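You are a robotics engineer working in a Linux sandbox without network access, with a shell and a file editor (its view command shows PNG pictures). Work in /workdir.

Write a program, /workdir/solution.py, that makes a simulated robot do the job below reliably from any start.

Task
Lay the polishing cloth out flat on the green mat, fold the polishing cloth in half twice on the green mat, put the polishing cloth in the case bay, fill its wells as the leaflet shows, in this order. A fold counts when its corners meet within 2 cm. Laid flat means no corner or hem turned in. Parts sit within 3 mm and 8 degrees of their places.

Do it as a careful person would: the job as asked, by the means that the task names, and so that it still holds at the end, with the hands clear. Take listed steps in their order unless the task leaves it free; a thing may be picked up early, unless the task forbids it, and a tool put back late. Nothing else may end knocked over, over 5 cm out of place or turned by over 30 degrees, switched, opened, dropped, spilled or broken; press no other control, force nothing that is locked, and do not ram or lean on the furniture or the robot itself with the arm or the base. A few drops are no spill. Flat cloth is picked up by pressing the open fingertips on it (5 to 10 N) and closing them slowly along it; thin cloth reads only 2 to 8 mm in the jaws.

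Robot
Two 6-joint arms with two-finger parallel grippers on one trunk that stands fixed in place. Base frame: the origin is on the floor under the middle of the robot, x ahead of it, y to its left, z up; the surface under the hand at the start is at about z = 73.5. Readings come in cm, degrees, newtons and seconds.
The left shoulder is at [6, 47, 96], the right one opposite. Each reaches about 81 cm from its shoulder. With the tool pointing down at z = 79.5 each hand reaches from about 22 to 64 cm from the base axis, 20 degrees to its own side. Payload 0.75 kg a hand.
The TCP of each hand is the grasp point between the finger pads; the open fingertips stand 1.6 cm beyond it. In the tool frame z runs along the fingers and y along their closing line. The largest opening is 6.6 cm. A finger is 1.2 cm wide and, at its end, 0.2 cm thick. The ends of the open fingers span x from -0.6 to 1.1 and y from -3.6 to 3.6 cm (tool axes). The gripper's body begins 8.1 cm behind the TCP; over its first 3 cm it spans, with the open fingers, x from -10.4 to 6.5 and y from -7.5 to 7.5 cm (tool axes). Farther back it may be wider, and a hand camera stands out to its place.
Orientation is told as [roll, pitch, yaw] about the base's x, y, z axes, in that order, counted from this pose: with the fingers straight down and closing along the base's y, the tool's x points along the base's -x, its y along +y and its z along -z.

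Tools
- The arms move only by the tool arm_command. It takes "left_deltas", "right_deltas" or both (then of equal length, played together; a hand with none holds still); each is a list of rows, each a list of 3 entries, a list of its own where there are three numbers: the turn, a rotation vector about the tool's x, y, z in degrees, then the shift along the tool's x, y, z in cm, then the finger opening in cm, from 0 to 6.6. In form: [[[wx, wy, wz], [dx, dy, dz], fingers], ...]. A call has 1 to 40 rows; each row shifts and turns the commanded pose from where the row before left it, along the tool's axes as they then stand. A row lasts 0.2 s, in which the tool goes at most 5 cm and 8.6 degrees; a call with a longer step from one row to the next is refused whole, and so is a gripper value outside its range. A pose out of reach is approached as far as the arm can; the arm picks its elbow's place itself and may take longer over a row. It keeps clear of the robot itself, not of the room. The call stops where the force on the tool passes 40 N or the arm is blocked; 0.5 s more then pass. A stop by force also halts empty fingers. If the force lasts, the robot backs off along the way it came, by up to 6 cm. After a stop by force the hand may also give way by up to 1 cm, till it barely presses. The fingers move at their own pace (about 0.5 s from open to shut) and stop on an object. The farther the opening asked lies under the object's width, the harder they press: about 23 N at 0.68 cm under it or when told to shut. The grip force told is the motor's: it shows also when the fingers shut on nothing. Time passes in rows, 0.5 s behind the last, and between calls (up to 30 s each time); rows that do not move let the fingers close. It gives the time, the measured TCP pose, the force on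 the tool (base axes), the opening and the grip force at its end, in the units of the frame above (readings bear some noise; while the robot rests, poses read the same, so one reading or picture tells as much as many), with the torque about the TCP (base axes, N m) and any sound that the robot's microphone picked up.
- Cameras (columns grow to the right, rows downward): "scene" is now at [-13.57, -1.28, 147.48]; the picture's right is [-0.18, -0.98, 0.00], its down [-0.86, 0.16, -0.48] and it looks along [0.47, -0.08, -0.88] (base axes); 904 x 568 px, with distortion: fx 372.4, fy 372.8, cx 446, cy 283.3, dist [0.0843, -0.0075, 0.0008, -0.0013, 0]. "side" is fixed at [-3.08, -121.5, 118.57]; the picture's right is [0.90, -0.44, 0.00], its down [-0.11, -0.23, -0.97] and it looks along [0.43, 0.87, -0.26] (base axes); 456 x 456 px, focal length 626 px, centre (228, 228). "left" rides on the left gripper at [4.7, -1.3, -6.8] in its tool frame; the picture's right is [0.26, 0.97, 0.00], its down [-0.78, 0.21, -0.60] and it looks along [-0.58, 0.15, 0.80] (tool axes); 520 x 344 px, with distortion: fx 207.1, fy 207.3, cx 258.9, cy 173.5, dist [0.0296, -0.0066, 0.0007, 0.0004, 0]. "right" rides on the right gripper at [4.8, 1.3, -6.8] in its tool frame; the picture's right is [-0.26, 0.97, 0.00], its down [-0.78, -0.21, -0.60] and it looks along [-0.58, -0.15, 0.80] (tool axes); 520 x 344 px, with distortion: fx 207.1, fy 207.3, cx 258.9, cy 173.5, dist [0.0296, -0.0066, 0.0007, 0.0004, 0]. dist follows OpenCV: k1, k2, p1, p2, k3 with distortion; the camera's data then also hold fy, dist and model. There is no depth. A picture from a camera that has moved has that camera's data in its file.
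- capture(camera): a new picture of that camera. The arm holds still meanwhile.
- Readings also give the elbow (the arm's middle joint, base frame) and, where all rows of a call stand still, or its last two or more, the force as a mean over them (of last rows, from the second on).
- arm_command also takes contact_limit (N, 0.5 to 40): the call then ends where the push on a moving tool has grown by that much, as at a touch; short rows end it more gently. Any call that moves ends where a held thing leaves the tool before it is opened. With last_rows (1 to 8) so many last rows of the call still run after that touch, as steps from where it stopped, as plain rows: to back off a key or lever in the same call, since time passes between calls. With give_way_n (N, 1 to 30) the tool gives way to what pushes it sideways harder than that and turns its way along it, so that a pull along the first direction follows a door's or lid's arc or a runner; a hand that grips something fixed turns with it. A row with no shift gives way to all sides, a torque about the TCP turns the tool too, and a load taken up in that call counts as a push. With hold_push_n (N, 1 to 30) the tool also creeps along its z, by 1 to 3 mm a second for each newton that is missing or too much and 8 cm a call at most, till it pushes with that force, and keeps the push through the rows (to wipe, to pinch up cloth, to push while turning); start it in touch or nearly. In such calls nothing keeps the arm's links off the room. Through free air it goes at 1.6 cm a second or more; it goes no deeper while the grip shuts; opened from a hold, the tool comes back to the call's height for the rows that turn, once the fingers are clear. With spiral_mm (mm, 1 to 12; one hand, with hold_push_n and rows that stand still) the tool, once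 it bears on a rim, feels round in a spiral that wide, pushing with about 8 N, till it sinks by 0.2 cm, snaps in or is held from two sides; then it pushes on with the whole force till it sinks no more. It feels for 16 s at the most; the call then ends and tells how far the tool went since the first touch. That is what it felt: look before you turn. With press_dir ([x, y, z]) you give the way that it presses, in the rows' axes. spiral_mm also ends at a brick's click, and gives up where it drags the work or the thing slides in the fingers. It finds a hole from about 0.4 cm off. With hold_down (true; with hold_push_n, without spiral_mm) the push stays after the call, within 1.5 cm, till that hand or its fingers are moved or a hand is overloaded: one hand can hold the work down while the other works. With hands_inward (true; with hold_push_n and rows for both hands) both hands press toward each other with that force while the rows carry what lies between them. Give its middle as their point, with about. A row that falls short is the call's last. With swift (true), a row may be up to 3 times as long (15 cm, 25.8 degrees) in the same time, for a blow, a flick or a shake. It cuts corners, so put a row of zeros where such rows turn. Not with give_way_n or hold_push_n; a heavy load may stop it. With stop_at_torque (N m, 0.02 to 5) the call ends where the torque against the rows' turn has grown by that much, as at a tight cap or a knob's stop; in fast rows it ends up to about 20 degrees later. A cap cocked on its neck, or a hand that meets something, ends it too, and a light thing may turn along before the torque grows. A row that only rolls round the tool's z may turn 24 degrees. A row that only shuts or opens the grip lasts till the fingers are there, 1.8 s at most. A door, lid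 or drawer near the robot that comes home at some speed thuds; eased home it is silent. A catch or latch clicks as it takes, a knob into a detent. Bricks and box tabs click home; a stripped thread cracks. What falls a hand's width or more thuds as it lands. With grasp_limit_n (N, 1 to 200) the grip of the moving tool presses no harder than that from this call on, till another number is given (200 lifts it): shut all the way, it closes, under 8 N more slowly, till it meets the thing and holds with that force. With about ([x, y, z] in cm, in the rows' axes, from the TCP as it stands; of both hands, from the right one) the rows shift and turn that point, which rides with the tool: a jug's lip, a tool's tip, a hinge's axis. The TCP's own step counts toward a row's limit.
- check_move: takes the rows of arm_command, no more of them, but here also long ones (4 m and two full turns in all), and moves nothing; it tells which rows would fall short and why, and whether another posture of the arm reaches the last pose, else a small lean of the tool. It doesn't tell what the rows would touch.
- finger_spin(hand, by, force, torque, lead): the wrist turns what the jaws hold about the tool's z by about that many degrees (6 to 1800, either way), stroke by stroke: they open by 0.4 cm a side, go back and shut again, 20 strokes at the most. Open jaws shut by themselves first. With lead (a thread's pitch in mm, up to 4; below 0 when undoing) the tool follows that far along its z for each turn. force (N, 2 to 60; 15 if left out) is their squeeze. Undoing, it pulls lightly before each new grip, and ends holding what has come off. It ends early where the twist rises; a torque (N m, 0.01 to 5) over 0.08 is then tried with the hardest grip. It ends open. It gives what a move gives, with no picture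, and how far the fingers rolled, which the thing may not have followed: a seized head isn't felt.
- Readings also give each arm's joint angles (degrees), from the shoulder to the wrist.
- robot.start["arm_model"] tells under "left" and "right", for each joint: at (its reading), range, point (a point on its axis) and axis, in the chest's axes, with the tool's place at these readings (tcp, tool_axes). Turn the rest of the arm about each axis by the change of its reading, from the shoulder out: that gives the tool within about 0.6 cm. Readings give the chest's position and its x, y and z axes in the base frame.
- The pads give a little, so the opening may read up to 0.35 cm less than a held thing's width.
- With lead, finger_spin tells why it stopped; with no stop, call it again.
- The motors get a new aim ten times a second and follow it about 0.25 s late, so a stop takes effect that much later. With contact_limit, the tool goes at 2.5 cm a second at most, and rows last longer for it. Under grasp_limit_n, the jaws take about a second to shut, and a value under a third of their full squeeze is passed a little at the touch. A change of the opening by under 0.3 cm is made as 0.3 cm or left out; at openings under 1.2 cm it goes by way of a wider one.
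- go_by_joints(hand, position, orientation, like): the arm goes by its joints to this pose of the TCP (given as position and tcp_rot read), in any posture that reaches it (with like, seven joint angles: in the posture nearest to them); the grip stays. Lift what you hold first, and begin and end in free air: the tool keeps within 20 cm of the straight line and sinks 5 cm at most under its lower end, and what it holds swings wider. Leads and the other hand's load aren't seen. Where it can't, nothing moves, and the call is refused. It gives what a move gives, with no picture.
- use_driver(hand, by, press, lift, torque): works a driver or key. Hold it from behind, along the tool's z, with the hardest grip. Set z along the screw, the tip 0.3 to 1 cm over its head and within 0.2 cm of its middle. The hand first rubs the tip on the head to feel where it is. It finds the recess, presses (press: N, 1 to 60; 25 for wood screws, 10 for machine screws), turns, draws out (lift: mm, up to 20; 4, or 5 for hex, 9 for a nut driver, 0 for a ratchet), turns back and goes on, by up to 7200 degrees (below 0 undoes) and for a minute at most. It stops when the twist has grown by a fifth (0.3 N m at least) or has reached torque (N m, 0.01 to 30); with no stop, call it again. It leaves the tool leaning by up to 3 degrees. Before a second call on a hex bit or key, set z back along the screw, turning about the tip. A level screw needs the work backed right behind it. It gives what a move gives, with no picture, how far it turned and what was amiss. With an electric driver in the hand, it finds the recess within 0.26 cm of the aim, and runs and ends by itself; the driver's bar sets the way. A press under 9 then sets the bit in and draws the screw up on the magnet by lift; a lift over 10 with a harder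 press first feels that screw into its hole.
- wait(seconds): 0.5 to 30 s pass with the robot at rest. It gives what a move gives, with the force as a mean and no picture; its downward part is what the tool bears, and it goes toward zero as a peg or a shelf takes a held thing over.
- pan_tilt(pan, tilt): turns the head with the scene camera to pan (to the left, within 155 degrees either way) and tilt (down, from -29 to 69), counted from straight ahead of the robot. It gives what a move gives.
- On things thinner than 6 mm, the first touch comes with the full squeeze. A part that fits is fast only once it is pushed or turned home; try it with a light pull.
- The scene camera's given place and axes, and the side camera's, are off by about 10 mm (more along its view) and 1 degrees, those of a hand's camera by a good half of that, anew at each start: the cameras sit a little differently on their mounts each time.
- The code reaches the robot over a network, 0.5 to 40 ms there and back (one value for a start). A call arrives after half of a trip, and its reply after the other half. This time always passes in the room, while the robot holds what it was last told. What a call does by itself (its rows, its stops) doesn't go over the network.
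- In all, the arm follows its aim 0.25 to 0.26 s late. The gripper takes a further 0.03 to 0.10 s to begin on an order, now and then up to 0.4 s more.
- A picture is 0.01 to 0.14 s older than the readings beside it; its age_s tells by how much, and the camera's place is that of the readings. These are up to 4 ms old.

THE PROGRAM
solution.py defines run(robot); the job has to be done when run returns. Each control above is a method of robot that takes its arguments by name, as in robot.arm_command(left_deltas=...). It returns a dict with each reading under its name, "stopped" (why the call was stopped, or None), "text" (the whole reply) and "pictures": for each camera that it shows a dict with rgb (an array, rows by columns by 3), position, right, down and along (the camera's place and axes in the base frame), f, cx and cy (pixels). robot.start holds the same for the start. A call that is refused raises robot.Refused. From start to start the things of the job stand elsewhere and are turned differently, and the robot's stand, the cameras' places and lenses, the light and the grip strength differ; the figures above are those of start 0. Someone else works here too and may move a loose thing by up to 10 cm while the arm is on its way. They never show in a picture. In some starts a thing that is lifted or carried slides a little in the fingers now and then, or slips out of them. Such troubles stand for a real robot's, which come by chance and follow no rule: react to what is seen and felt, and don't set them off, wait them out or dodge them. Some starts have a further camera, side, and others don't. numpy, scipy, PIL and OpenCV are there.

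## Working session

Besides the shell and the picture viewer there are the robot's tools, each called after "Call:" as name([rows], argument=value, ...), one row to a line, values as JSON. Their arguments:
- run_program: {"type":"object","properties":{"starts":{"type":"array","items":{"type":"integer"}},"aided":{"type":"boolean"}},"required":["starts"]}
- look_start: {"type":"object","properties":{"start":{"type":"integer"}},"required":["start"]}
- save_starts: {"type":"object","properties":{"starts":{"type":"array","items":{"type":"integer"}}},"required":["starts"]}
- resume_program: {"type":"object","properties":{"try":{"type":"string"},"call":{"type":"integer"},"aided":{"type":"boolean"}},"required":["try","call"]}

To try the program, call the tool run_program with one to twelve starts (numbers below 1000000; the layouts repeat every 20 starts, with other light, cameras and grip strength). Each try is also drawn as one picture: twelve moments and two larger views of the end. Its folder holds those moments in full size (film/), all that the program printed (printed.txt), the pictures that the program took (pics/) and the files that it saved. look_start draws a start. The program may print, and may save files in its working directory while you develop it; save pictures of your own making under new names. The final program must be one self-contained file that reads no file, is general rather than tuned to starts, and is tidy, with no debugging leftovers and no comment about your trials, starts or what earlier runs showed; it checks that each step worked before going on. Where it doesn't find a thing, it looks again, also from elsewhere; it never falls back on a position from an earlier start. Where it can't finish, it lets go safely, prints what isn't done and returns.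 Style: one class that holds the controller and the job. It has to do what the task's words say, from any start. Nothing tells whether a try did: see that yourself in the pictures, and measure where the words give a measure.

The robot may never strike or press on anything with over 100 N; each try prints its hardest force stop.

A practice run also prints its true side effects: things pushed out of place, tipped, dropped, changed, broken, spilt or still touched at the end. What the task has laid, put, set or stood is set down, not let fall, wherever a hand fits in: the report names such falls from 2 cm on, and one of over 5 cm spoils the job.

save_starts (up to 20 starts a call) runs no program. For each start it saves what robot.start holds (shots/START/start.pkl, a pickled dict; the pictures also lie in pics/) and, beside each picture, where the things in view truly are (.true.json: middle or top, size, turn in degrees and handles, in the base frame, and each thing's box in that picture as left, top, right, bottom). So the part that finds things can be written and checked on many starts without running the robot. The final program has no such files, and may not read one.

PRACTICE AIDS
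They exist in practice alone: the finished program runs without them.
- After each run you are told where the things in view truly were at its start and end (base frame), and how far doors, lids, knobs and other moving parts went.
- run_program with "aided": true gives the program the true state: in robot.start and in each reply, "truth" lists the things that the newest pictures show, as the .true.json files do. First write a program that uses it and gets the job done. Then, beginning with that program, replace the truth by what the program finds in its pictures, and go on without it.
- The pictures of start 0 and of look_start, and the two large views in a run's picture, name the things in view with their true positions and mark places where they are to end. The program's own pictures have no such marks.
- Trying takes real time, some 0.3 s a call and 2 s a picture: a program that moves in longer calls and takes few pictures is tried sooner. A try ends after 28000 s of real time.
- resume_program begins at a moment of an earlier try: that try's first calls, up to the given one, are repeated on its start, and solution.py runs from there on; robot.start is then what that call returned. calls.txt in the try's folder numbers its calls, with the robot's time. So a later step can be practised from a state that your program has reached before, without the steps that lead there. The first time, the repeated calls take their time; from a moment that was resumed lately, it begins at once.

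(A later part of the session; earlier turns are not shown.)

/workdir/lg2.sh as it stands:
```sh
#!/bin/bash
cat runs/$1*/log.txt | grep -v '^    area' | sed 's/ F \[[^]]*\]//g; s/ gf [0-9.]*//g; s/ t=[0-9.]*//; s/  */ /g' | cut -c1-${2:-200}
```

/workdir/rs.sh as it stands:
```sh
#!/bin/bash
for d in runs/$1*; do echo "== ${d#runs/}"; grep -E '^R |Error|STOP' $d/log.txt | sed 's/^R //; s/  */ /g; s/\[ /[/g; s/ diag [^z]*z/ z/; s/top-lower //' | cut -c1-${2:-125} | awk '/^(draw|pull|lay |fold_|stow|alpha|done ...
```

Call:
run_program(starts=[447,441,445,454,443,444,440,442,448,449,452,458], aided=true)

```text
start 447: the program ran to its end; ended at 924 s after 747 calls; force stops 1, the hardest at 40 N; side effects: none; picture: runs/095_start447/film.png
truly, at the start (base frame, cm): polishing cloth middle [44.8, 22.6, 75.2], its own corners [[48.9, 28.4, 74.7], [41.8, 24.7, 73.6], [36.3, 14.6, 73.8], [55.6, 21.6, 73.6]], 25% lying open; green mat top [51.0, -4.0, 73.7], turned -90.0 degrees; case bay top [56.5, -35.0, 73.9], turned -90.0 degrees; lens spray middle [33.5, -46.0, 77.9], turned -143.0 degrees; dust blower middle [41.6, -35.1, 77.9], turned -109.0 degrees; swab tube middle [30.6, -26.1, 77.3], turned -20.0 degrees; dusting brush middle [32.9, -50.8, 77.1], turned 14.0 degrees; grease pot middle [36.7, -27.6, 75.3], turned 53.0 degrees; colour filter middle [40.0, -41.1, 75.1], turned -78.0 degrees; colour filter middle [34.5, -39.5, 75.1], turned -114.0 degrees; optics care case middle [56.5, -40.0, 74.7], turned -90.0 degrees; narrow copper plate middle [37.0, -59.5, 74.9], turned -90.0 degrees
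truly, at the end (base frame, cm): polishing cloth middle [34.5, -5.5, 72.0], its own corners [[27.3, -18.3, 62.2], [45.7, -19.5, 74.7], [48.5, 7.0, 74.6], [29.2, 9.4, 65.5]], 63% lying open; green mat top [51.0, -4.0, 73.7], turned -90.0 degrees; case bay top [56.5, -35.0, 73.9], turned -90.0 degrees; lens spray middle [33.5, -46.0, 77.9], turned -143.0 degrees; dust blower middle [41.6, -35.1, 77.9], turned -109.0 degrees; swab tube middle [30.6, -26.1, 77.3], turned -20.0 degrees; dusting brush middle [32.9, -50.8, 77.1], turned 14.0 degrees; grease pot middle [36.7, -27.6, 75.3], turned 53.0 degrees; colour filter middle [40.0, -41.1, 75.1], turned -78.0 degrees; colour filter middle [34.5, -39.5, 75.1], turned -114.0 degrees; narrow copper plate middle [37.0, -59.5, 74.9], turned -90.0 degrees; wide copper plate middle [37.0, -64.5, 74.9], turned -90.0 degrees; plate rest middle [37.0, -68.5, 74.1], turned 0.0 degrees; wide copper plate middle [37.0, -71.3, 74.9], turned -90.0 degrees; narrow copper plate middle [37.0, -76.7, 74.9], turned -90.0 degrees

start 441: the program ran to its end; ended at 764 s after 595 calls; force stops 2, the hardest at 40 N; side effects: none; picture: runs/095_start441/film.png
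truly, at the start (base frame, cm): polishing cloth middle [57.3, 41.9, 75.0], its own corners [[62.3, 47.9, 74.1], [54.1, 44.9, 73.6], [45.7, 33.3, 74.2], [68.7, 41.2, 73.6]], 32% lying open; green mat top [51.0, 16.0, 73.7], turned -90.0 degrees; case bay top [56.5, -15.0, 73.9], turned -90.0 degrees; lens spray middle [42.1, -30.5, 77.9], turned -99.0 degrees; dust blower middle [40.8, -15.4, 77.9], turned -153.0 degrees; swab tube middle [33.8, -9.8, 77.3], turned 54.0 degrees; dusting brush middle [32.0, -18.3, 77.1], turned -76.0 degrees; grease pot middle [38.0, -21.5, 75.3], turned -94.0 degrees; colour filter middle [40.7, -8.1, 75.1], turned 174.0 degrees; colour filter middle [35.4, -27.6, 75.1], turned -119.0 degrees; optics care case middle [56.5, -20.0, 74.7], turned -90.0 degrees; narrow copper plate middle [37.0, -39.5, 74.9], turned -90.0 degrees; wide copper plate middle [37.0, -44.5, 74.9], turned -90.0 degrees
truly, at the end (base frame, cm): polishing cloth middle [44.7, 21.3, 74.7], its own corners [[32.8, 8.3, 73.8], [43.0, 22.4, 73.8], [54.7, 34.5, 74.0], [45.1, 28.7, 74.5]], 43% lying open; green mat top [51.0, 16.0, 73.7], turned -90.0 degrees; case bay top [56.5, -15.0, 73.9], turned -90.0 degrees; lens spray middle [42.1, -30.5, 77.9], turned -99.0 degrees; dust blower middle [40.8, -15.4, 77.9], turned -153.0 degrees; swab tube middle [33.8, -9.8, 77.3], turned 54.0 degrees; dusting brush middle [32.0, -18.3, 77.1], turned -76.0 degrees; grease pot middle [38.0, -21.5, 75.3], turned -94.0 degrees; colour filter middle [40.7, -8.1, 75.1], turned 174.0 degrees; colour filter middle [35.4, -27.6, 75.1], turned -119.0 degrees; wide copper plate middle [37.0, -44.5, 74.9], turned -90.0 degrees; narrow copper plate middle [37.0, -39.5, 74.9],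 turned -90.0 degrees; wide copper plate middle [37.0, -51.3, 74.9], turned -90.0 degrees; plate rest middle [37.0, -48.5, 74.1], turned 0.0 degrees; narrow copper plate middle [37.0, -56.7, 74.9], turned -90.0 degrees; lower cell frame middle [47.0, -50.0, 74.1], turned -90.0 degrees

start 445: the program ran to its end; ended at 945 s after 757 calls; force stops 0; side effects: none; picture: runs/095_start445/film.png
truly, at the start (base frame, cm): polishing cloth middle [56.5, 47.8, 74.9], its own corners [[56.3, 56.7, 71.7], [51.7, 49.4, 73.6], [50.8, 36.8, 73.6], [62.8, 47.9, 73.6]], 28% lying open; green mat top [56.0, 16.0, 73.7], turned -90.0 degrees; case bay top [61.5, -15.0, 73.9], turned -90.0 degrees; lens spray middle [44.5, -11.1, 77.9], turned 142.0 degrees; dust blower middle [38.8, -13.1, 77.9], turned -10.0 degrees; swab tube middle [43.3, -22.1, 77.3], turned 38.0 degrees; dusting brush middle [48.4, -39.2, 77.1], turned 141.0 degrees; grease pot middle [37.8, -19.6, 75.3], turned -93.0 degrees; colour filter middle [46.4, -27.6, 75.1], turned 33.0 degrees; colour filter middle [37.2, -29.1, 75.1], turned -14.0 degrees; narrow copper plate middle [42.0, -39.5, 74.9], turned -90.0 degrees; wide copper plate middle [42.0, -44.5, 74.9], turned -90.0 degrees; optics care case middle [61.5, -20.0, 74.7], turned -90.0 degrees
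truly, at the end (base frame, cm): polishing cloth middle [44.4, 21.4, 73.9], its own corners [[44.1, 27.8, 73.9], [52.8, 2.5, 73.8], [31.2, 15.0, 67.0], [39.0, 39.1, 74.7]], 72% lying open; green mat top [56.0, 16.0, 73.7], turned -90.0 degrees; case bay top [61.5, -15.0, 73.9], turned -90.0 degrees; lens spray middle [44.5, -11.1, 77.9], turned 142.0 degrees; dust blower middle [38.8, -13.1, 77.9], turned -10.0 degrees; swab tube middle [43.3, -22.1, 77.3], turned 38.0 degrees; dusting brush middle [48.4, -39.2, 77.1], turned 141.0 degrees; grease pot middle [37.8, -19.6, 75.3], turned -93.0 degrees; colour filter middle [46.4, -27.6, 75.1], turned 33.0 degrees; colour filter middle [37.2, -29.1, 75.1], turned -14.0 degrees; wide copper plate middle [42.0, -44.5, 74.9], turned -90.0 degrees; wide copper plate middle [42.0, -51.3, 74.9], turned -90.0 degrees; plate rest middle [42.0, -48.5, 74.1], turned 0.0 degrees; narrow copper plate middle [42.0, -39.5, 74.9], turned -90.0 degrees; narrow copper plate middle [42.0, -56.7, 74.9], turned -90.0 degrees; lower cell frame middle [52.0, -50.0, 74.1], turned -90.0 degrees

start 454: the program ran to its end; ended at 821 s after 686 calls; force stops 4, the hardest at 40 N; side effects: none; picture: runs/095_start454/film.png
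truly, at the start (base frame, cm): polishing cloth middle [50.5, 41.1, 75.2], its own corners [[55.3, 47.3, 74.3], [47.7, 43.9, 73.6], [41.7, 31.7, 73.8], [60.2, 39.8, 73.6]], 26% lying open; green mat top [46.0, 16.0, 73.7], turned -90.0 degrees; case bay top [51.5, -15.0, 73.9], turned -90.0 degrees; lens spray middle [36.8, -15.5, 77.9], turned 145.0 degrees; dust blower middle [30.0, -13.3, 77.9], turned 38.0 degrees; swab tube middle [35.0, -6.5, 77.3], turned -136.0 degrees; dusting brush middle [35.0, -24.1, 77.1], turned -80.0 degrees; grease pot middle [29.6, -20.7, 75.3], turned 160.0 degrees; colour filter middle [29.1, -28.4, 75.1], turned -61.0 degrees; colour filter middle [36.7, -32.0, 75.1], turned 147.0 degrees; optics care case middle [51.5, -20.0, 74.7], turned -90.0 degrees
truly, at the end (base frame, cm): polishing cloth middle [35.2, 16.3, 73.8], its own corners [[49.4, 31.0, 74.2], [21.2, 29.3, 71.7], [21.1, 9.5, 72.9], [47.5, 5.1, 76.6]], 81% lying open; green mat top [46.0, 16.0, 73.7], turned -90.0 degrees; case bay top [51.5, -15.0, 73.9], turned -90.0 degrees; lens spray middle [36.8, -15.5, 77.9], turned 145.0 degrees; dust blower middle [30.0, -13.3, 77.9], turned 38.0 degrees; swab tube middle [35.0, -6.5, 77.3], turned -136.0 degrees; dusting brush middle [35.0, -24.1, 77.1], turned -80.0 degrees; grease pot middle [29.6, -20.7, 75.3], turned 160.0 degrees; colour filter middle [29.1, -28.4, 75.1], turned -61.0 degrees; colour filter middle [36.7, -32.0, 75.1], turned 147.0 degrees; wide copper plate middle [32.0, -44.5, 74.9], turned -90.0 degrees; wide copper plate middle [32.0, -51.3, 74.9], turned -90.0 degrees; narrow copper plate middle [32.0, -39.5, 74.9], turned -90.0 degrees; plate rest middle [32.0, -48.5, 74.1], turned 0.0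 degrees; narrow copper plate middle [32.0, -56.7, 74.9], turned -90.0 degrees; lower cell frame middle [42.0, -50.0, 74.1], turned -90.0 degrees

start 443: the program ran to its end; ended at 932 s after 687 calls; force stops 5, the hardest at 40 N; side effects: none; picture: runs/095_start443/film.png
truly, at the start (base frame, cm): polishing cloth middle [47.6, 26.2, 75.3], its own corners [[50.8, 33.6, 75.0], [44.9, 27.6, 73.6], [42.4, 13.7, 74.6], [55.5, 28.4, 73.6]], 23% lying open; green mat top [46.0, 6.0, 73.7], turned -90.0 degrees; case bay top [51.5, -25.0, 73.9], turned -90.0 degrees; lens spray middle [34.1, -27.6, 77.9], turned -39.0 degrees; dust blower middle [36.2, -18.2, 77.9], turned -57.0 degrees; swab tube middle [36.8, -34.3, 77.3], turned -85.0 degrees; dusting brush middle [32.0, -42.7, 77.1], turned -41.0 degrees; grease pot middle [41.4, -48.8, 75.3], turned -94.0 degrees; colour filter middle [26.9, -31.6, 75.1], turned -22.0 degrees; colour filter middle [27.8, -20.5, 75.1], turned -107.0 degrees; optics care case middle [51.5, -30.0, 74.7], turned -90.0 degrees; narrow copper plate middle [32.0, -49.5, 74.9], turned -90.0 degrees; wide copper plate middle [32.0, -54.5, 74.9], turned -90.0 degrees; lower cell frame middle [42.0, -60.0, 74.1], turned -90.0 degrees; upper cell frame middle [51.0, -60.0, 74.0], turned -90.0 degrees; plate rest middle [32.0, -58.5, 74.1], turned 0.0 degrees
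truly, at the end (base frame, cm): polishing cloth middle [43.3, 13.8, 75.3], its own corners [[39.8, 24.3, 75.2], [34.2, -2.9, 75.9], [46.5, 20.5, 76.5], [41.8, 15.9, 73.8]], 31% lying open; green mat top [46.0, 6.0, 73.7], turned -90.0 degrees; case bay top [51.5, -25.0, 73.9], turned -90.0 degrees; lens spray middle [34.1, -27.6, 77.9], turned -39.0 degrees; dust blower middle [36.2, -18.2, 77.9], turned -57.0 degrees; swab tube middle [36.8, -34.3, 77.3], turned -85.0 degrees; dusting brush middle [32.0, -42.7, 77.1], turned -41.0 degrees; grease pot middle [41.4, -48.8, 75.3], turned -94.0 degrees; colour filter middle [26.9, -31.6, 75.1], turned -22.0 degrees; colour filter middle [27.8, -20.5, 75.1], turned -107.0 degrees; narrow copper plate middle [32.0, -49.5, 74.9], turned -90.0 degrees; wide copper plate middle [32.0, -54.5, 74.9], turned -90.0 degrees; plate rest middle [32.0, -58.5, 74.1], turned 0.0 degrees; wide copper plate middle [32.0, -61.3, 74.9], turned -90.0 degrees; narrow copper plate middle [32.0, -66.7, 74.9], turned -90.0 degrees; lower cell frame middle [42.0, -60.0, 74.1], turned -90.0 degrees

start 444: the program ran to its end; ended at 889 s after 701 calls; force stops 3, the hardest at 40 N; side effects: none; picture: runs/095_start444/film.png
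truly, at the start (base frame, cm): polishing cloth middle [50.1, 27.2, 75.3], its own corners [[50.8, 34.2, 73.6], [46.3, 26.8, 73.6], [49.2, 13.9, 73.8], [59.5, 32.4, 73.6]], 26% lying open; green mat top [51.0, 1.0, 73.7], turned -90.0 degrees; case bay top [56.5, -30.0, 73.9], turned -90.0 degrees; lens spray middle [31.9, -44.8, 77.9], turned -91.0 degrees; dust blower middle [39.4, -31.6, 77.9], turned 161.0 degrees; swab tube middle [41.1, -40.1, 77.3], turned 78.0 degrees; dusting brush middle [38.8, -25.9, 77.1], turned -176.0 degrees; grease pot middle [33.8, -20.1, 75.3], turned -129.0 degrees; colour filter middle [33.2, -39.1, 75.1], turned -27.0 degrees; colour filter middle [32.5, -31.4, 75.1], turned -113.0 degrees; optics care case middle [56.5, -35.0, 74.7], turned -90.0 degrees; narrow copper plate middle [37.0, -54.5, 74.9], turned -90.0 degrees; wide copper plate middle [37.0, -59.5, 74.9], turned -90.0 degrees; plate rest middle [37.0, -63.5, 74.1], turned 0.0 degrees; lower cell frame middle [47.0, -65.0, 74.1], turned -90.0 degrees; wide copper plate middle [37.0, -66.3, 74.9], turned -90.0 degrees
truly, at the end (base frame, cm): polishing cloth middle [38.5, -0.7, 73.4], its own corners [[53.0, 12.7, 75.2], [52.3, -15.0, 75.1], [26.9, -14.9, 68.5], [27.3, 14.6, 70.1]], 85% lying open; green mat top [51.0, 1.0, 73.7], turned -90.0 degrees; case bay top [56.5, -30.0, 73.9], turned -90.0 degrees; lens spray middle [31.9, -44.8, 77.9], turned -91.0 degrees; dust blower middle [39.4, -31.6, 77.9], turned 161.0 degrees; swab tube middle [41.1, -40.1, 77.3], turned 78.0 degrees; dusting brush middle [38.8, -25.9, 77.1], turned -176.0 degrees; grease pot middle [33.8, -20.1, 75.3], turned -129.0 degrees; colour filter middle [33.2, -39.1, 75.1], turned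 -27.0 degrees; colour filter middle [32.5, -31.4, 75.1], turned -113.0 degrees; narrow copper plate middle [37.0, -54.5, 74.9], turned -90.0 degrees; wide copper plate middle [37.0, -59.5, 74.9], turned -90.0 degrees; plate rest middle [37.0, -63.5, 74.1], turned 0.0 degrees; wide copper plate middle [37.0, -66.3, 74.9], turned -90.0 degrees; narrow copper plate middle [37.0, -71.7, 74.9], turned -90.0 degrees; lower cell frame middle [47.0, -65.0, 74.1], turned -90.0 degrees

start 440: the program ran to its end; ended at 934 s after 749 calls; force stops 2, the hardest at 40 N; side effects: none; picture: runs/095_start440/film.png
truly, at the start (base frame, cm): polishing cloth middle [51.6, 38.3, 74.9], its own corners [[55.9, 45.3, 72.0], [48.5, 39.7, 73.6], [42.5, 30.1, 73.6], [62.6, 35.6, 73.6]], 27% lying open; green mat top [51.0, 6.0, 73.7], turned -90.0 degrees; case bay top [56.5, -25.0, 73.9], turned -90.0 degrees; lens spray middle [32.7, -27.9, 77.9], turned 76.0 degrees; dust blower middle [41.3, -27.2, 77.9], turned -83.0 degrees; swab tube middle [33.1, -17.2, 77.3], turned -169.0 degrees; dusting brush middle [42.0, -33.4, 77.1], turned -109.0 degrees; grease pot middle [41.3, -20.6, 75.3], turned 159.0 degrees; colour filter middle [36.6, -38.0, 75.1], turned -121.0 degrees; colour filter middle [49.2, -49.6, 75.1], turned 172.0 degrees; optics care case middle [56.5, -30.0, 74.7], turned -90.0 degrees
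truly, at the end (base frame, cm): polishing cloth middle [43.9, 9.0, 75.3], its own corners [[40.9, 8.1, 73.8], [53.2, 19.2, 74.0], [46.5, 23.8, 76.2], [41.8, 6.3, 74.0]], 30% lying open; green mat top [51.0, 6.0, 73.7], turned -90.0 degrees; case bay top [56.5, -25.0, 73.9], turned -90.0 degrees; lens spray middle [32.7, -27.9, 77.9], turned 76.0 degrees; dust blower middle [41.3, -27.2, 77.9], turned -83.0 degrees; swab tube middle [33.1, -17.2, 77.3], turned -169.0 degrees; dusting brush middle [42.0, -33.4, 77.1], turned -109.0 degrees; grease pot middle [41.3, -20.6, 75.3], turned 159.0 degrees; colour filter middle [36.6, -38.0, 75.1], turned -121.0 degrees; colour filter middle [49.2, -49.6, 75.1], turned 172.0 degrees; narrow copper plate middle [37.0, -49.5, 74.9], turned -90.0 degrees; wide copper plate middle [37.0, -54.5, 74.9], turned -90.0 degrees; plate rest middle [37.0, -58.5, 74.1], turned 0.0 degrees; wide copper plate middle [37.0, -61.3, 74.9], turned -90.0 degrees; narrow copper plate middle [37.0, -66.7, 74.9], turned -90.0 degrees; lower cell frame middle [47.0, -60.0, 74.1], turned -90.0 degrees

start 442: the program ran to its end; ended at 935 s after 709 calls; force stops 0; side effects: none; picture: runs/095_start442/film.png
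truly, at the start (base frame, cm): polishing cloth middle [46.0, 44.3, 74.4], its own corners [[39.6, 51.6, 64.7], [42.0, 45.5, 73.6], [42.3, 31.7, 73.6], [53.0, 46.0, 73.8]], 24% lying open; green mat top [46.0, 11.0, 73.7], turned -90.0 degrees; case bay top [51.5, -20.0, 73.9], turned -90.0 degrees; lens spray middle [27.3, -31.9, 77.9], turned 96.0 degrees; dust blower middle [34.7, -25.3, 77.9], turned -6.0 degrees; swab tube middle [39.6, -44.9, 77.3], turned 174.0 degrees; dusting brush middle [33.4, -31.0, 77.1], turned 92.0 degrees; grease pot middle [27.3, -12.3, 75.3], turned -8.0 degrees; colour filter middle [34.8, -18.8, 75.1], turned -117.0 degrees; colour filter middle [34.9, -37.1, 75.1], turned 33.0 degrees; optics care case middle [51.5, -25.0, 74.7], turned -90.0 degrees
truly, at the end (base frame, cm): polishing cloth middle [42.8, 12.6, 73.9], its own corners [[56.6, -1.8, 74.8], [56.3, 24.6, 73.8], [29.0, 27.8, 74.0], [27.9, -0.8, 74.0]], 95% lying open; green mat top [46.0, 11.0, 73.7], turned -90.0 degrees; case bay top [51.5, -20.0, 73.9], turned -90.0 degrees; lens spray middle [27.3, -31.9, 77.9], turned 96.0 degrees; dust blower middle [34.7, -25.3, 77.9], turned -6.0 degrees; swab tube middle [39.6, -44.9, 77.3], turned 174.0 degrees; dusting brush middle [33.4, -31.0, 77.1], turned 92.0 degrees; grease pot middle [27.3, -12.3, 75.3], turned -8.0 degrees; colour filter middle [34.8, -18.8, 75.1], turned -117.0 degrees; colour filter middle [34.9, -37.1, 75.1], turned 33.0 degrees; wide copper plate middle [32.0, -49.5, 74.9], turned -90.0 degrees; narrow copper plate middle [32.0, -44.5, 74.9], turned -90.0 degrees; wide copper plate middle [32.0, -56.3, 74.9], turned -90.0 degrees; plate rest middle [32.0, -53.5, 74.1], turned 0.0 degrees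; narrow copper plate middle [32.0, -61.7, 74.9], turned -90.0 degrees; lower cell frame middle [42.0, -55.0, 74.1], turned -90.0 degrees

start 448: the program ran to its end; ended at 843 s after 599 calls; force stops 17, the hardest at 40 N; side effects: none; picture: runs/095_start448/film.png
truly, at the start (base frame, cm): polishing cloth middle [43.5, 29.1, 75.1], its own corners [[48.3, 34.5, 74.0], [40.3, 31.5, 73.6], [32.0, 20.9, 73.6], [55.7, 27.6, 73.6]], 31% lying open; green mat top [46.0, 1.0, 73.7], turned -90.0 degrees; case bay top [51.5, -30.0, 73.9], turned -90.0 degrees; lens spray middle [36.2, -36.2, 77.9], turned -44.0 degrees; dust blower middle [35.5, -45.2, 77.9], turned -137.0 degrees; swab tube middle [37.6, -53.6, 77.3], turned 157.0 degrees; dusting brush middle [30.1, -23.6, 77.1], turned -164.0 degrees; grease pot middle [35.0, -22.9, 75.3], turned 93.0 degrees; colour filter middle [29.3, -41.5, 75.1], turned 104.0 degrees; colour filter middle [33.7, -29.1, 75.1], turned -3.0 degrees; optics care case middle [51.5, -35.0, 74.7], turned -90.0 degrees; narrow copper plate middle [32.0, -54.5, 74.9], turned -90.0 degrees; wide copper plate middle [32.0, -59.5, 74.9], turned -90.0 degrees
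truly, at the end (base frame, cm): polishing cloth middle [35.9, 3.8, 75.1], its own corners [[33.2, 16.2, 74.9], [37.0, 14.8, 73.8], [33.1, 1.7, 74.0], [31.3, -8.1, 73.8]], 31% lying open; green mat top [46.0, 1.0, 73.7], turned -90.0 degrees; case bay top [51.5, -30.0, 73.9], turned -90.0 degrees; lens spray middle [36.2, -36.2, 77.9], turned -44.0 degrees; dust blower middle [35.5, -45.2, 77.9], turned -137.0 degrees; swab tube middle [37.6, -53.6, 77.3], turned 157.0 degrees; dusting brush middle [30.1, -23.6, 77.1], turned -164.0 degrees; grease pot middle [35.0, -22.9, 75.3], turned 93.0 degrees; colour filter middle [29.3, -41.5, 75.1], turned 104.0 degrees; colour filter middle [33.7, -29.1, 75.1], turned -3.0 degrees; narrow copper plate middle [32.0, -54.5, 74.9], turned -90.0 degrees; wide copper plate middle [32.0, -59.5, 74.9], turned -90.0 degrees; plate rest middle [32.0, -63.5, 74.1], turned 0.0 degrees; wide copper plate middle [32.0, -66.3, 74.9], turned -90.0 degrees; narrow copper plate middle [32.0, -71.7, 74.9], turned -90.0 degrees; lower cell frame middle [42.0, -65.0, 74.1], turned -90.0 degrees

start 449: the program ran to its end; ended at 937 s after 693 calls; force stops 0; side effects: none; picture: runs/095_start449/film.png
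truly, at the start (base frame, cm): polishing cloth middle [46.9, 38.5, 74.6], its own corners [[44.4, 47.0, 64.6], [43.6, 41.1, 73.6], [36.6, 28.2, 73.6], [57.8, 37.0, 73.6]], 31% lying open; green mat top [46.0, 6.0, 73.7], turned -90.0 degrees; case bay top [51.5, -25.0, 73.9], turned -90.0 degrees; lens spray middle [29.2, -36.9, 77.9], turned -79.0 degrees; dust blower middle [36.0, -15.1, 77.9], turned 148.0 degrees; swab tube middle [37.0, -43.7, 77.3], turned -107.0 degrees; dusting brush middle [29.4, -15.5, 77.1], turned -39.0 degrees; grease pot middle [34.1, -27.8, 75.3], turned -68.0 degrees; colour filter middle [29.7, -42.1, 75.1], turned 100.0 degrees; colour filter middle [31.7, -21.4, 75.1], turned 43.0 degrees; optics care case middle [51.5, -30.0, 74.7], turned -90.0 degrees; narrow copper plate middle [32.0, -49.5, 74.9], turned -90.0 degrees; wide copper plate middle [32.0, -54.5, 74.9], turned -90.0 degrees; leaflet middle [80.7, -23.8, 86.8], turned -89.0 degrees; lower cell frame middle [42.0, -60.0, 74.1], turned -90.0 degrees; plate rest middle [32.0, -58.5, 74.1], turned 0.0 degrees
truly, at the end (base frame, cm): polishing cloth middle [44.4, 9.5, 74.8], its own corners [[45.5, 21.7, 75.1], [35.9, -0.6, 75.5], [45.1, 16.7, 75.2], [50.3, 16.4, 73.9]], 34% lying open; green mat top [46.0, 6.0, 73.7], turned -90.0 degrees; case bay top [51.5, -25.0, 73.9], turned -90.0 degrees; lens spray middle [29.2, -36.9, 77.9], turned -79.0 degrees; dust blower middle [36.0, -15.1, 77.9], turned 148.0 degrees; swab tube middle [37.0, -43.7, 77.3], turned -107.0 degrees; dusting brush middle [29.4, -15.5, 77.1], turned -39.0 degrees; grease pot middle [34.1, -27.8, 75.3], turned -68.0 degrees; colour filter middle [29.7, -42.1, 75.1], turned 100.0 degrees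; colour filter middle [31.7, -21.4, 75.1], turned 43.0 degrees; narrow copper plate middle [32.0, -49.5, 74.9], turned -90.0 degrees; wide copper plate middle [32.0, -54.5, 74.9], turned -90.0 degrees; plate rest middle [32.0, -58.5, 74.1], turned 0.0 degrees; wide copper plate middle [32.0, -61.3, 74.9], turned -90.0 degrees; narrow copper plate middle [32.0, -66.7, 74.9], turned -90.0 degrees; lower cell frame middle [42.0, -60.0, 74.1], turned -90.0 degrees

start 452: the program ran to its end; ended at 699 s after 551 calls; force stops 4, the hardest at 40 N; side effects: none; picture: runs/095_start452/film.png
truly, at the start (base frame, cm): polishing cloth middle [50.8, 38.4, 75.1], its own corners [[52.9, 45.4, 74.0], [47.3, 39.9, 73.6], [49.0, 25.7, 73.8], [61.3, 42.4, 73.6]], 27% lying open; green mat top [51.0, 11.0, 73.7], turned -90.0 degrees; case bay top [56.5, -20.0, 73.9], turned -90.0 degrees; lens spray middle [41.3, -34.6, 77.9], turned -125.0 degrees; dust blower middle [42.2, -20.0, 77.9], turned -95.0 degrees; swab tube middle [50.9, -44.0, 77.3], turned -162.0 degrees; dusting brush middle [41.7, -12.5, 77.1], turned -78.0 degrees; grease pot middle [33.4, -24.7, 75.3], turned 11.0 degrees; colour filter middle [34.7, -33.0, 75.1], turned -140.0 degrees; colour filter middle [34.5, -16.0, 75.1], turned 169.0 degrees; optics care case middle [56.5, -25.0, 74.7], turned -90.0 degrees; narrow copper plate middle [37.0, -44.5, 74.9], turned -90.0 degrees; wide copper plate middle [37.0, -49.5, 74.9], turned -90.0 degrees; plate rest middle [37.0, -53.5, 74.1], turned 0.0 degrees; lower cell frame middle [47.0, -55.0, 74.1], turned -90.0 degrees; wide copper plate middle [37.0, -56.3, 74.9], turned -90.0 degrees
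truly, at the end (base frame, cm): polishing cloth middle [45.4, 10.1, 73.9], its own corners [[32.9, -6.5, 73.9], [59.3, -2.0, 75.5], [58.4, 26.5, 74.5], [29.4, 23.1, 73.6]], 95% lying open; green mat top [51.0, 11.0, 73.7], turned -90.0 degrees; case bay top [56.5, -20.0, 73.9], turned -90.0 degrees; lens spray middle [41.3, -34.6, 77.9], turned -125.0 degrees; dust blower middle [42.2, -20.0, 77.9], turned -95.0 degrees; swab tube middle [50.9, -44.0, 77.3], turned -162.0 degrees; dusting brush middle [41.7, -12.5, 77.1], turned -78.0 degrees; grease pot middle [33.4, -24.7, 75.3], turned 11.0 degrees; colour filter middle [34.7, -33.0, 75.1], turned -140.0 degrees; colour filter middle [34.5, -16.0, 75.1], turned 169.0 degrees; wide copper plate middle [37.0, -49.5, 74.9], turned -90.0 degrees; narrow copper plate middle [37.0, -44.5, 74.9], turned -90.0 degrees; wide copper plate middle [37.0, -56.3, 74.9], turned -90.0 degrees; plate rest middle [37.0, -53.5, 74.1], turned 0.0 degrees; narrow copper plate middle [37.0, -61.7, 74.9], turned -90.0 degrees; lower cell frame middle [47.0, -55.0, 74.1], turned -90.0 degrees

start 458: the program ran to its end; ended at 851 s after 642 calls; force stops 4, the hardest at 40 N; side effects: none; picture: runs/095_start458/film.png
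truly, at the start (base frame, cm): polishing cloth middle [54.7, 29.1, 75.2], its own corners [[58.4, 35.3, 74.8], [51.5, 30.9, 73.6], [46.8, 17.5, 73.8], [65.4, 31.6, 73.6]], 29% lying open; green mat top [51.0, 1.0, 73.7], turned -90.0 degrees; case bay top [56.5, -30.0, 73.9], turned -90.0 degrees; lens spray middle [42.5, -37.4, 77.9], turned -29.0 degrees; dust blower middle [39.7, -30.0, 77.9], turned 77.0 degrees; swab tube middle [30.9, -32.7, 77.3], turned 176.0 degrees; dusting brush middle [33.3, -27.3, 77.1], turned 138.0 degrees; grease pot middle [33.4, -38.2, 75.3], turned -158.0 degrees; colour filter middle [34.6, -45.6, 75.1], turned -137.0 degrees; colour filter middle [37.0, -22.0, 75.1], turned 104.0 degrees; optics care case middle [56.5, -35.0, 74.7], turned -90.0 degrees; narrow copper plate middle [37.0, -54.5, 74.9], turned -90.0 degrees
truly, at the end (base frame, cm): polishing cloth middle [46.6, 7.3, 75.0], its own corners [[38.8, -4.9, 74.5], [39.3, -4.0, 73.9], [47.6, 21.1, 73.6], [44.6, 19.4, 73.8]], 33% lying open; green mat top [51.0, 1.0, 73.7], turned -90.0 degrees; case bay top [56.5, -30.0, 73.9], turned -90.0 degrees; lens spray middle [42.5, -37.4, 77.9], turned -29.0 degrees; dust blower middle [39.7, -30.0, 77.9], turned 77.0 degrees; swab tube middle [30.9, -32.7, 77.3], turned 176.0 degrees; dusting brush middle [33.3, -27.3, 77.1], turned 138.0 degrees; grease pot middle [33.4, -38.2, 75.3], turned -158.0 degrees; colour filter middle [34.6, -45.6, 75.1], turned -137.0 degrees; colour filter middle [37.0, -22.0, 75.1], turned 104.0 degrees; narrow copper plate middle [37.0, -54.5, 74.9], turned -90.0 degrees; wide copper plate middle [37.0, -59.5, 74.9], turned -90.0 degrees; plate rest middle [37.0, -63.5, 74.1], turned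 0.0 degrees; wide copper plate middle [37.0, -66.3, 74.9], turned -90.0 degrees; narrow copper plate middle [37.0, -71.7, 74.9], turned -90.0 degrees; lower cell frame middle [47.0, -65.0, 74.1], turned -90.0 degrees
```

```bash
cd /workdir; for d in runs/095*; do echo "== ${d#runs/}"; grep -E '^R |Error' $d/log.txt | grep -v "^R far\|^R slid\|^R hem" | sed 's/^R //; s/  */ /g; s/\[ /[/g; s/ diag [^z]*z/ z/; s/top-lower //; s/ lnrf.* top / top /; s/lay -1.0 True/A/; s/lay 1.0 True/B/; s/ t=/@/' | cut -c1-120 | awk '/^(draw|pull|lay |A@|B@|fold_once|unfold|flat)/{printf "%s; ",$0; next}{print}'; echo; done
```

```text
== 095_start440
draw; draw; A@127; B@168; pull; A@231; draw; A@313; draw; A@408; B@479; pull; pull; A@551; draw; lay 1.0 False@596; draw; A@675; B@719; pull; lay -1.0 False@785; draw; lay 1.0 False@908;  if s.robot.clock>s.LIMIT+150: raise RuntimeError('time')
RuntimeError: time

== 095_start441
draw; A@92; pull; pull; B@175; A@216; pull; pull; B@278; A@320; pull; pull; B@400; draw; draw; A@484; draw; lay 1.0 False@568; draw; A@668; B@720; pull; pull; draw; 
== 095_start442
draw; A@94; pull; flat True a879 top 0.6 over -0.5 #3; fold_once True strip? True a451; fold1 left [0. 0.4 0.7] right [0.1 -0.4 0.9] hem [-0.8 -1.6 0.5] sides [15.4 30.3] #4
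fold_again True {'B': 19.0, 'S': 0.0, 'T': 30} square? True a234 [15.6 15.8]@221
square along [-0. -0.1 0.5 -0.3] out [0.6 -0.2 -0.9 0.5] z [0.4 0.2 0.1 1.1] SPREAD 1.97 #5
unfold; draw; A@358; lay 1.0 False@369; draw; lay -1.0 False@405; draw; A@515; B@562; pull; lay -1.0 False@618; draw; draw; A@753; draw; B@847; A@928;  if s.robot.clock>s.LIMIT+150: raise RuntimeError('time')
RuntimeError: time

== 095_start443
draw; A@90; pull; pull; lay 1.0 False@190; A@255; draw; A@334; lay 1.0 False@397; A@446; lay 1.0 False@485; A@548; lay 1.0 False@590; A@658; lay 1.0 False@700; A@767; lay 1.0 False@821; draw; draw; draw;  if s.robot.clock>s.LIMIT+150: raise RuntimeError('time')
RuntimeError: time

== 095_start444
draw; draw; lay -1.0 False@94; draw; draw; B@198; pull; A@266; pull; B@331; pull; A@396; B@445; pull; A@516; B@559; pull; A@626; B@669; pull; draw; A@774; B@823; A@880; 
== 095_start445
draw; A@103; lay 1.0 False@169; A@234; lay 1.0 False@302; A@350; B@414; A@457; draw; draw; draw; A@575; B@630; draw; A@706; lay 1.0 False@795; A@859; lay 1.0 False@933;  if s.robot.clock>s.LIMIT+150: raise RuntimeError('time')
RuntimeError: time

== 095_start447
draw; A@86; B@148; A@186; pull; B@257; pull; lay -1.0 False@313; draw; A@413; draw; A@498; B@542; pull; lay -1.0 False@614; draw; A@712; B@758; pull; A@835; B@918;  if s.robot.clock>s.LIMIT+150: raise RuntimeError('time')
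RuntimeError: time

== 095_start448
draw; draw; lay 1.0 False@132; draw; draw; lay 1.0 False@228; draw; lay -1.0 False@311; draw; draw; draw; draw; draw; draw; lay -1.0 False@568; draw; draw; lay 1.0 False@648; draw; draw; draw; draw; lay -1.0 False@796; draw; 
== 095_start449
draw; A@93; pull; pull; B@189; pull; flat True a877 top 1.0 over -0.6 #6; fold_once True strip? True a452; fold1 left [0.1 0.2 0.6] right [0. 0. 0.7] hem [0.2 2.3 0.4] sides [15.5 30.3] #7
fold_again True {'B': 19.0, 'S': 0.4, 'T': 0} square? True a233 [15.4 15.7]@304
square along [0.1 -0.1 0.3 -0.3] out [0.3 -0.5 -0.6 0.7] z [0.5 0.4 0.1 1.1] SPREAD 1.74 #8
unfold; draw; draw; draw; draw; A@557; draw; draw; draw; A@709; pull; B@791; pull; lay -1.0 False@847; draw; draw;  if s.robot.clock>s.LIMIT+150: raise RuntimeError('time')
RuntimeError: time

== 095_start452
draw; draw; A@133; B@181; pull; pull; A@231; pull; pull; B@295; A@354; pull; pull; B@404; pull; pull; draw; A@490; B@551; pull; A@602; B@647; pull; A@692; 
== 095_start454
draw; A@97; draw; B@189; lay -1.0 False@247; draw; A@367; B@412; pull; pull; A@455; pull; pull; B@504; pull; pull; A@553; pull; lay 1.0 False@586; draw; draw; lay 1.0 False@709; A@769; B@813; 
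== 095_start458
draw; A@88; pull; pull; B@173; pull; A@244; B@289; pull; pull; lay -1.0 False@366; draw; lay -1.0 False@444; draw; draw; B@553; A@593; pull; lay 1.0 False@652; draw; lay 1.0 False@736; draw; draw; draw; 
```

```bash
cd /workdir && cat runs/095_start441/log.txt | sed 's/ F \[[^]]*\]//g; s/ gf [0-9.]*//g; s/  */ /g' | cut -c1-230 | sed -n 12,75p
```

```text
[21] SNAP 0 see t=27.9 [[11.3, 31.9, 0.4], [3.1, 28.9, -0.1], [-5.3, 17.3, 0.5], [17.7, 25.2, -0.1]] top 78.9 open 0.32
 area 278 sides 17.5 23.0 over 17.6 | [-4.7 17.5] y15 a79 b0.3 r9,9 d0.5 | [17.4 20. ] y151 a124 b0.2 r6,11 d1.6 | [ 8.6 36.5] y-90 a108 b0.5 r6,5 d2.0 | [17.5 24.2] y-160 a134 b0.2 r5,6 d2.5
[21] flat? area 278 hems [23. 15.7 23.2 17.5] angles [ 90. 108. 79. 90.] blunt [4. 0.5 0.3 4. ] over 17.6 t=27.9
[21] hem None t=27.9
R draw
[21] draw out [-4.68 17.47 0.1 ] t=27.9
[32] miss [array([ 0.12, -0. ])] t=38.4
[32] down off [array([-0.12, 0. , 0.14])] t=38.4 | l at [-4.5 18.1 0.1] lag [ 0. 0.6 -0.8] yaw 10 lean 0 op 4.56
[35] pinch t=41.8 | l at [-4.8 18. 1.6] lag [0.5 0.1 1. ] yaw 10 lean 1 op 0.19
[36] dragged t=45.4 | l at [-15. -11.9 0.4] lag [-0.3 -0.4 -0.1] yaw 70 lean 1 op 0.19
[41] SNAP 1 see t=52.7 [[-2.0, 19.7, -0.1], [-8.2, 16.7, 0.1], [-16.2, -10.8, 0.8], [8.1, 5.2, 0.1]] top 78.2 open 0.43
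 area 368 sides 19.7 32.3 over 1.8 | [8.6 5. ] y173 a96 b0.4 r21,17 d0.5 | [-8.3 20.5] y-56 a93 b0.5 r32,8 d0.6 | [-1.7 19.9] y-127 a109 b0.1 r8,5 d1.2 | [-15.6 -10. ] y38 a35 b1.2 r10,6 d4.5
[41] flat? area 368 hems [32.3 19.7 31.4 19.6] angles [90. 93. 35. 90.] blunt [4. 0.5 1.2 4. ] over 1.8 t=52.7
[41] hem (np.float64(2.1), np.float64(-1.0)) t=52.7
[53] miss [array([0.06, 0.13]), array([ 0.03, -0.24])] t=64.1
[53] down off [array([-0.06, -0.13, 0.13]), array([-0.03, 0.24, 0.07])] t=64.1 | l at [6.9 4.9 0.1] lag [ 0.1 0.4 -1.2] yaw -7 lean 1 op 4.51 | r at [-15.6 -9.5 0.1] lag [ 0. -0.3 -1.3] yaw 40 lean 10 op 4.62
[56] pinch t=67.9 | l at [6.4 4.6 1.2] lag [0.6 0.4 1.4] yaw -7 lean 1 op 0.17 | r at [-15.4 -10.3 1.3] lag [-0.2 0.5 1.3] yaw 40 lean 9 op 0.2
[65] hang 27.3 way -1 t=81.7 | l at [-14.5 15.9 33. ] lag [ 0.5 1.9 -0. ] yaw 43 lean 25 op 0.19 | r at [-15.3 -11.7 32.6] lag [ 1.3 -1.3 0.4] yaw 136 lean 27 op 0.2
[67] laid t=88.9 | l at [ 1.4 15.8 0.4] lag [ 0.1 0.6 -0.1] yaw 45 lean 1 op 0.17 | r at [ 1.2 -11.4 0.3] lag [ 0.3 -0.2 0. ] yaw 135 lean 34 op 0.19
R lay -1.0 True t=92
[71] SNAP 2 see t=98.9 [[-23.5, 18.3, -3.4], [-24.2, -11.1, -3.0], [2.1, -11.6, 1.7], [1.2, 16.5, 0.1]] top 76.2 open 0.8
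 area 748 sides 28.9 29.5 over 7.6 | [-25.9 -10.9] y40 a72 b0.8 r32,7 d1.9 | [ 2.3 16.7] y-134 a69 b0.7 r8,9 d1.9 | [ 2.4 -10.9] y139 a44 b0.2 r4,4 d2.6 | [-24.3 17.4] y-48 a96 b0.8 r30,1 d3.0
[71] flat? area 748 hems [27.6 26.6 28.3 28.3] angles [69. 96. 72. 44.] blunt [0.7 0.8 0.8 0.2] over 7.6 t=98.9
R pull
[73] SNAP 3 see t=100.0 [[-23.5, 18.3, -3.4], [-24.2, -11.1, -3.0], [2.1, -11.6, 1.7], [1.2, 16.5, 0.1]] top 76.2 open 0.8
 area 748 sides 29.0 29.6 over 7.6 | [-24.1 17.6] y-52 a95 b0.8 r19,29 d1.5 | [ 2.3 16.7] y-134 a68 b0.7 r8,9 d1.9 | [-26. -10.7] y37 a71 b1.0 r32,6 d2.4 | [ 2.4 -10.9] y139 a44 b0.2 r4,4 d2.6
[73] flat? area 748 hems [27.6 26.4 28.3 28.4] angles [68. 95. 71. 44.] blunt [0.7 0.8 1. 0.2] over 7.6 t=100.0
R pull
[75] SNAP 4 see t=101.1 [[-23.5, 18.3, -3.4], [-24.2, -11.1, -3.0], [2.1, -11.6, 1.7], [1.2, 16.5, 0.1]] top 76.2 open 0.8
 area 748 sides 29.0 29.6 over 7.6 | [ 2.2 16.7] y-133 a69 b0.6 r7,17 d1.6 | [-24.3 18.4] y-55 a98 b0.8 r10,30 d1.6 | [-26.6 -11.4] y40 a73 b0.7 r32,7 d1.6 | [ 2.5 -10.9] y140 a43 b0.3 r4,4 d2.6
[75] flat? area 748 hems [27.6 26.6 29.8 29.1] angles [69. 98. 73. 43.] blunt [0.6 0.8 0.7 0.3] over 7.6 t=101.1
[75] hem (np.float64(4.0), np.float64(1.0)) t=101.1
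[90] miss [array([ 0.13, -0.11]), array([ 0.27, -0.23])] t=114.5
[90] down off [array([-0.13, 0.11, 0.06]), array([-0.27, 0.23, -0.95])] t=114.5 | l at [-22.9 17.7 -0.1] lag [-0.3 0.2 -0.6] yaw -52 lean 1 op 4.56 | r at [-25.2 -10.2 -1.1] lag [ 0.2 -0.4 -1.2] yaw 42 lean 0 op 4.56
[93] pinch t=118.5 | l at [-22.8 17.5 2.2] lag [-0. 0. 0.2] yaw -52 lean 0 op 0.17 | r at [-25.2 -10.8 1. ] lag [0.2 0.3 1.4] yaw 43 lean 2 op 0.0
[104] miss [array([-0.03, 0.12])] t=126.1
[104] down off [array([ 0.03, -0.12, 0.07])] t=126.1 | r at [-24.7 -10. -0.1] lag [ 0.1 -0.3 -1.5] yaw 42 lean 1 op 5.25
 [105] STOP stopped in row 2 (right hand): the force on the tool passed its limit at 40 N (the readings are from after the stop); the commanded pose is now the measured one
[113] pinch t=134.6 | r at [-24.1 -10.6 1.5] lag [-0.7 0.6 0.9] yaw 42 lean 1 op 0.0
[125] miss [array([-0.25, -0.56])] t=145.3
[126] miss [array([ 0. , -0.01])] t=147.7
[126] down off [array([-0. , 0.01, 0.26])] t=147.7 | r at [-23.2 -9.4 0.1] lag [-1.2 -0.4 -2.5] yaw 76 lean 4 op 5.59
[129] pinch t=151.5 | r at [-23.1 -10.1 1.4] lag [-0.1 0.7 1. ] yaw 75 lean 0 op 0.14
[141] hang 29.3 way 1 t=163.8 | l at [-2.9 16.8 32.3] lag [0.4 2. 0.7] yaw -47 lean 24 op 0.17 | r at [ -3.2 -12.9 32.2] lag [ 0.7 -1.1 0.8] yaw 85 lean 42 op 0.14
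[144] laid t=171.8 | l at [-26.5 16.9 2. ] lag [-0.5 0.6 -0.5] yaw -46 lean 1 op 0.17 | r at [-26.7 -12. 2.8] lag [-0.3 -0.6 -1.3] yaw 85 lean 2 op 0.14
R lay 1.0 True t=175
[149] SNAP 5 see t=178.6 [[-22.5, 17.4, -9.7], [-23.6, -10.9, -11.6], [-4.8, -14.1, 0.5], [-2.9, 15.7, 0.1]] top 74.2 open 0.68
 area 712 sides 25.1 29.9 over 10.0 | [ -4.7 -14. ] y129 a89 b0.2 r32,27 d0.0 | [-2.5 15.9] y-137 a89 b0.3 r25,31 d0.1 | [-28.8 -11.6] y33 a83 b0.4 r25,6 d0.6 | [-23.1 17. ] y-72 a139 b0.0 r6,22 d2.1
[149] flat? area 712 hems [30. 24.8 29.1 24.2] angles [89. 90. 83. 89.] blunt [0.3 4. 0.4 0.2] over 10.0 t=178.6
[149] hem (np.float64(0.9), np.float64(-1.0)) t=178.6
[162] miss [array([ 0.06, -0.11]), array([-0.17, -0.47])] t=190.9
[162] down off [array([-0.06, 0.11, 0.11]), array([0.17, 0.47, 0.15])] t=190.9 | l at [-3.7 15.5 0.1] lag [ 0.2 -0.1 -0.8] yaw 43 lean 0 op 4.44 | r at [ -5.8 -13.3 0.1] lag [-0.5 -0. -1.9] yaw 101 lean 27 op 4.67
[165] pinch t=194.8 | l at [-4. 15.1 1.8] lag [0.3 0.2 0.8] yaw 43 lean 1 op 0.12 | r at [ -6.6 -13.4 1.9] lag [ 0.6 -0.4 0.7] yaw 101 lean 26 op 0.22
[175] hang 28.0 way -1 t=205.5 | l at [-14.6 16. 32.8] lag [0.6 2.1 0.2] yaw 43 lean 25 op 0.09 | r at [-15. -12.3 33.3] lag [ 1. -1. -0.3] yaw 106 lean 28 op 0.22
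[177] laid t=212.8 | l at [ 0.9 16.3 0.3] lag [0.6 0.5 0. ] yaw 45 lean 1 op 0.09 | r at [ 1.7 -11.8 1.4] lag [-0.2 -0.2 -1.1] yaw 105 lean 34 op 0.22
R lay -1.0 True t=216
[181] SNAP 6 see t=220.1 [[-23.5, 14.7, -5.0], [-24.1, -14.7, -0.8], [4.1, -12.0, 1.9], [1.5, 16.3, 0.1]] top 75.6 open 0.87
 area 815 sides 30.2 30.4 over 7.6 | [ 2. 16.4] y-133 a84 b0.4 r30,27 d0.3 | [-25. -15.3] y60 a77 b0.8 r6,13 d1.6 | [-23.2 15.6] y-67 a136 b0.1 r5,27 d2.3 | [ 5.3 -11.6] y154 a51 b0.4 r4,11 d2.3
[181] flat? area 815 hems [28.3 30.5 30.6 30.5] angles [84. 90. 77. 51.] blunt [0.4 4. 0.8 0.4] over 7.6 t=220.1
R pull
[183] SNAP 7 see t=221.2 [[-23.5, 14.7, -5.0], [-24.1, -14.7, -0.8], [4.1, -12.0, 1.9], [1.5, 16.3, 0.1]] top 75.6 open 0.87
 area 815 sides 30.2 30.4 over 7.5 | [ 2. 16.5] y-133 a84 b0.3 r31,27 d0.3 | [-25.1 -15.3] y59 a75 b0.7 r6,16 d1.7 | [ 5.2 -11.6] y153 a53 b0.3 r4,11 d2.0 | [-23.3 15.6] y-66 a133 b0.1 r5,28 d2.2
[183] flat? area 815 hems [28.3 27.8 28.4 30.5] angles [ 84. 141. 75. 53.] blunt [0.3 0.1 0.7 0.3] over 7.5 t=221.2
R pull
```

```bash
cd /workdir && cat vw.py; python3 vw.py 7 095_start441:0,1,2,3,4,5,6 095_start447:0,1,2,3,4,5,6 095_start452:0,1,2,3,4,5,6
```

```text
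# python3 vw.py cols RUN... : close-ups and mat-centred top views (all but the first) in one sheet
import sys,glob,cv2,numpy as np
cols=int(sys.argv[1]); ims=[]; S=220
for r in sys.argv[2:]:
    r,*k=r.split(':')
    for d in sorted(glob.glob(f'runs/{r}*')):
        tops=sorted(glob.glob(d+'/top_*.png')); cus=sorted(glob.glob(d+'/cu_*.png'))
        if k and k[0]: tops=[tops[int(i)] for i in k[0].split(',') if -len(tops)<=int(i)<len(tops)]
        if len(k)>1: cus=[cus[int(i)] for i in k[1].split(',') if i and int(i)<len(cus)]
        for f in tops:
            im=cv2.resize(cv2.imread(f)[25:375,193:543],(S,S),interpolation=cv2.INTER_AREA); cv2.putText(im,d[5:8]+'/'+d.split('start')[1]+' '+f[-6:-4],(3,14),0,.45,(0,255,255)); ims.append(im)
        ims+=[cv2.resize(cv2.imread(f),(S,S),interpolation=cv2.INTER_AREA) for f in cus]
ims+=[ims[0]*0]*(-len(ims)%cols); cv2.imwrite('tmp/m.png',np.vstack([np.hstack(ims[i:i+cols]) for i in range(0,len(ims),cols)]))
```

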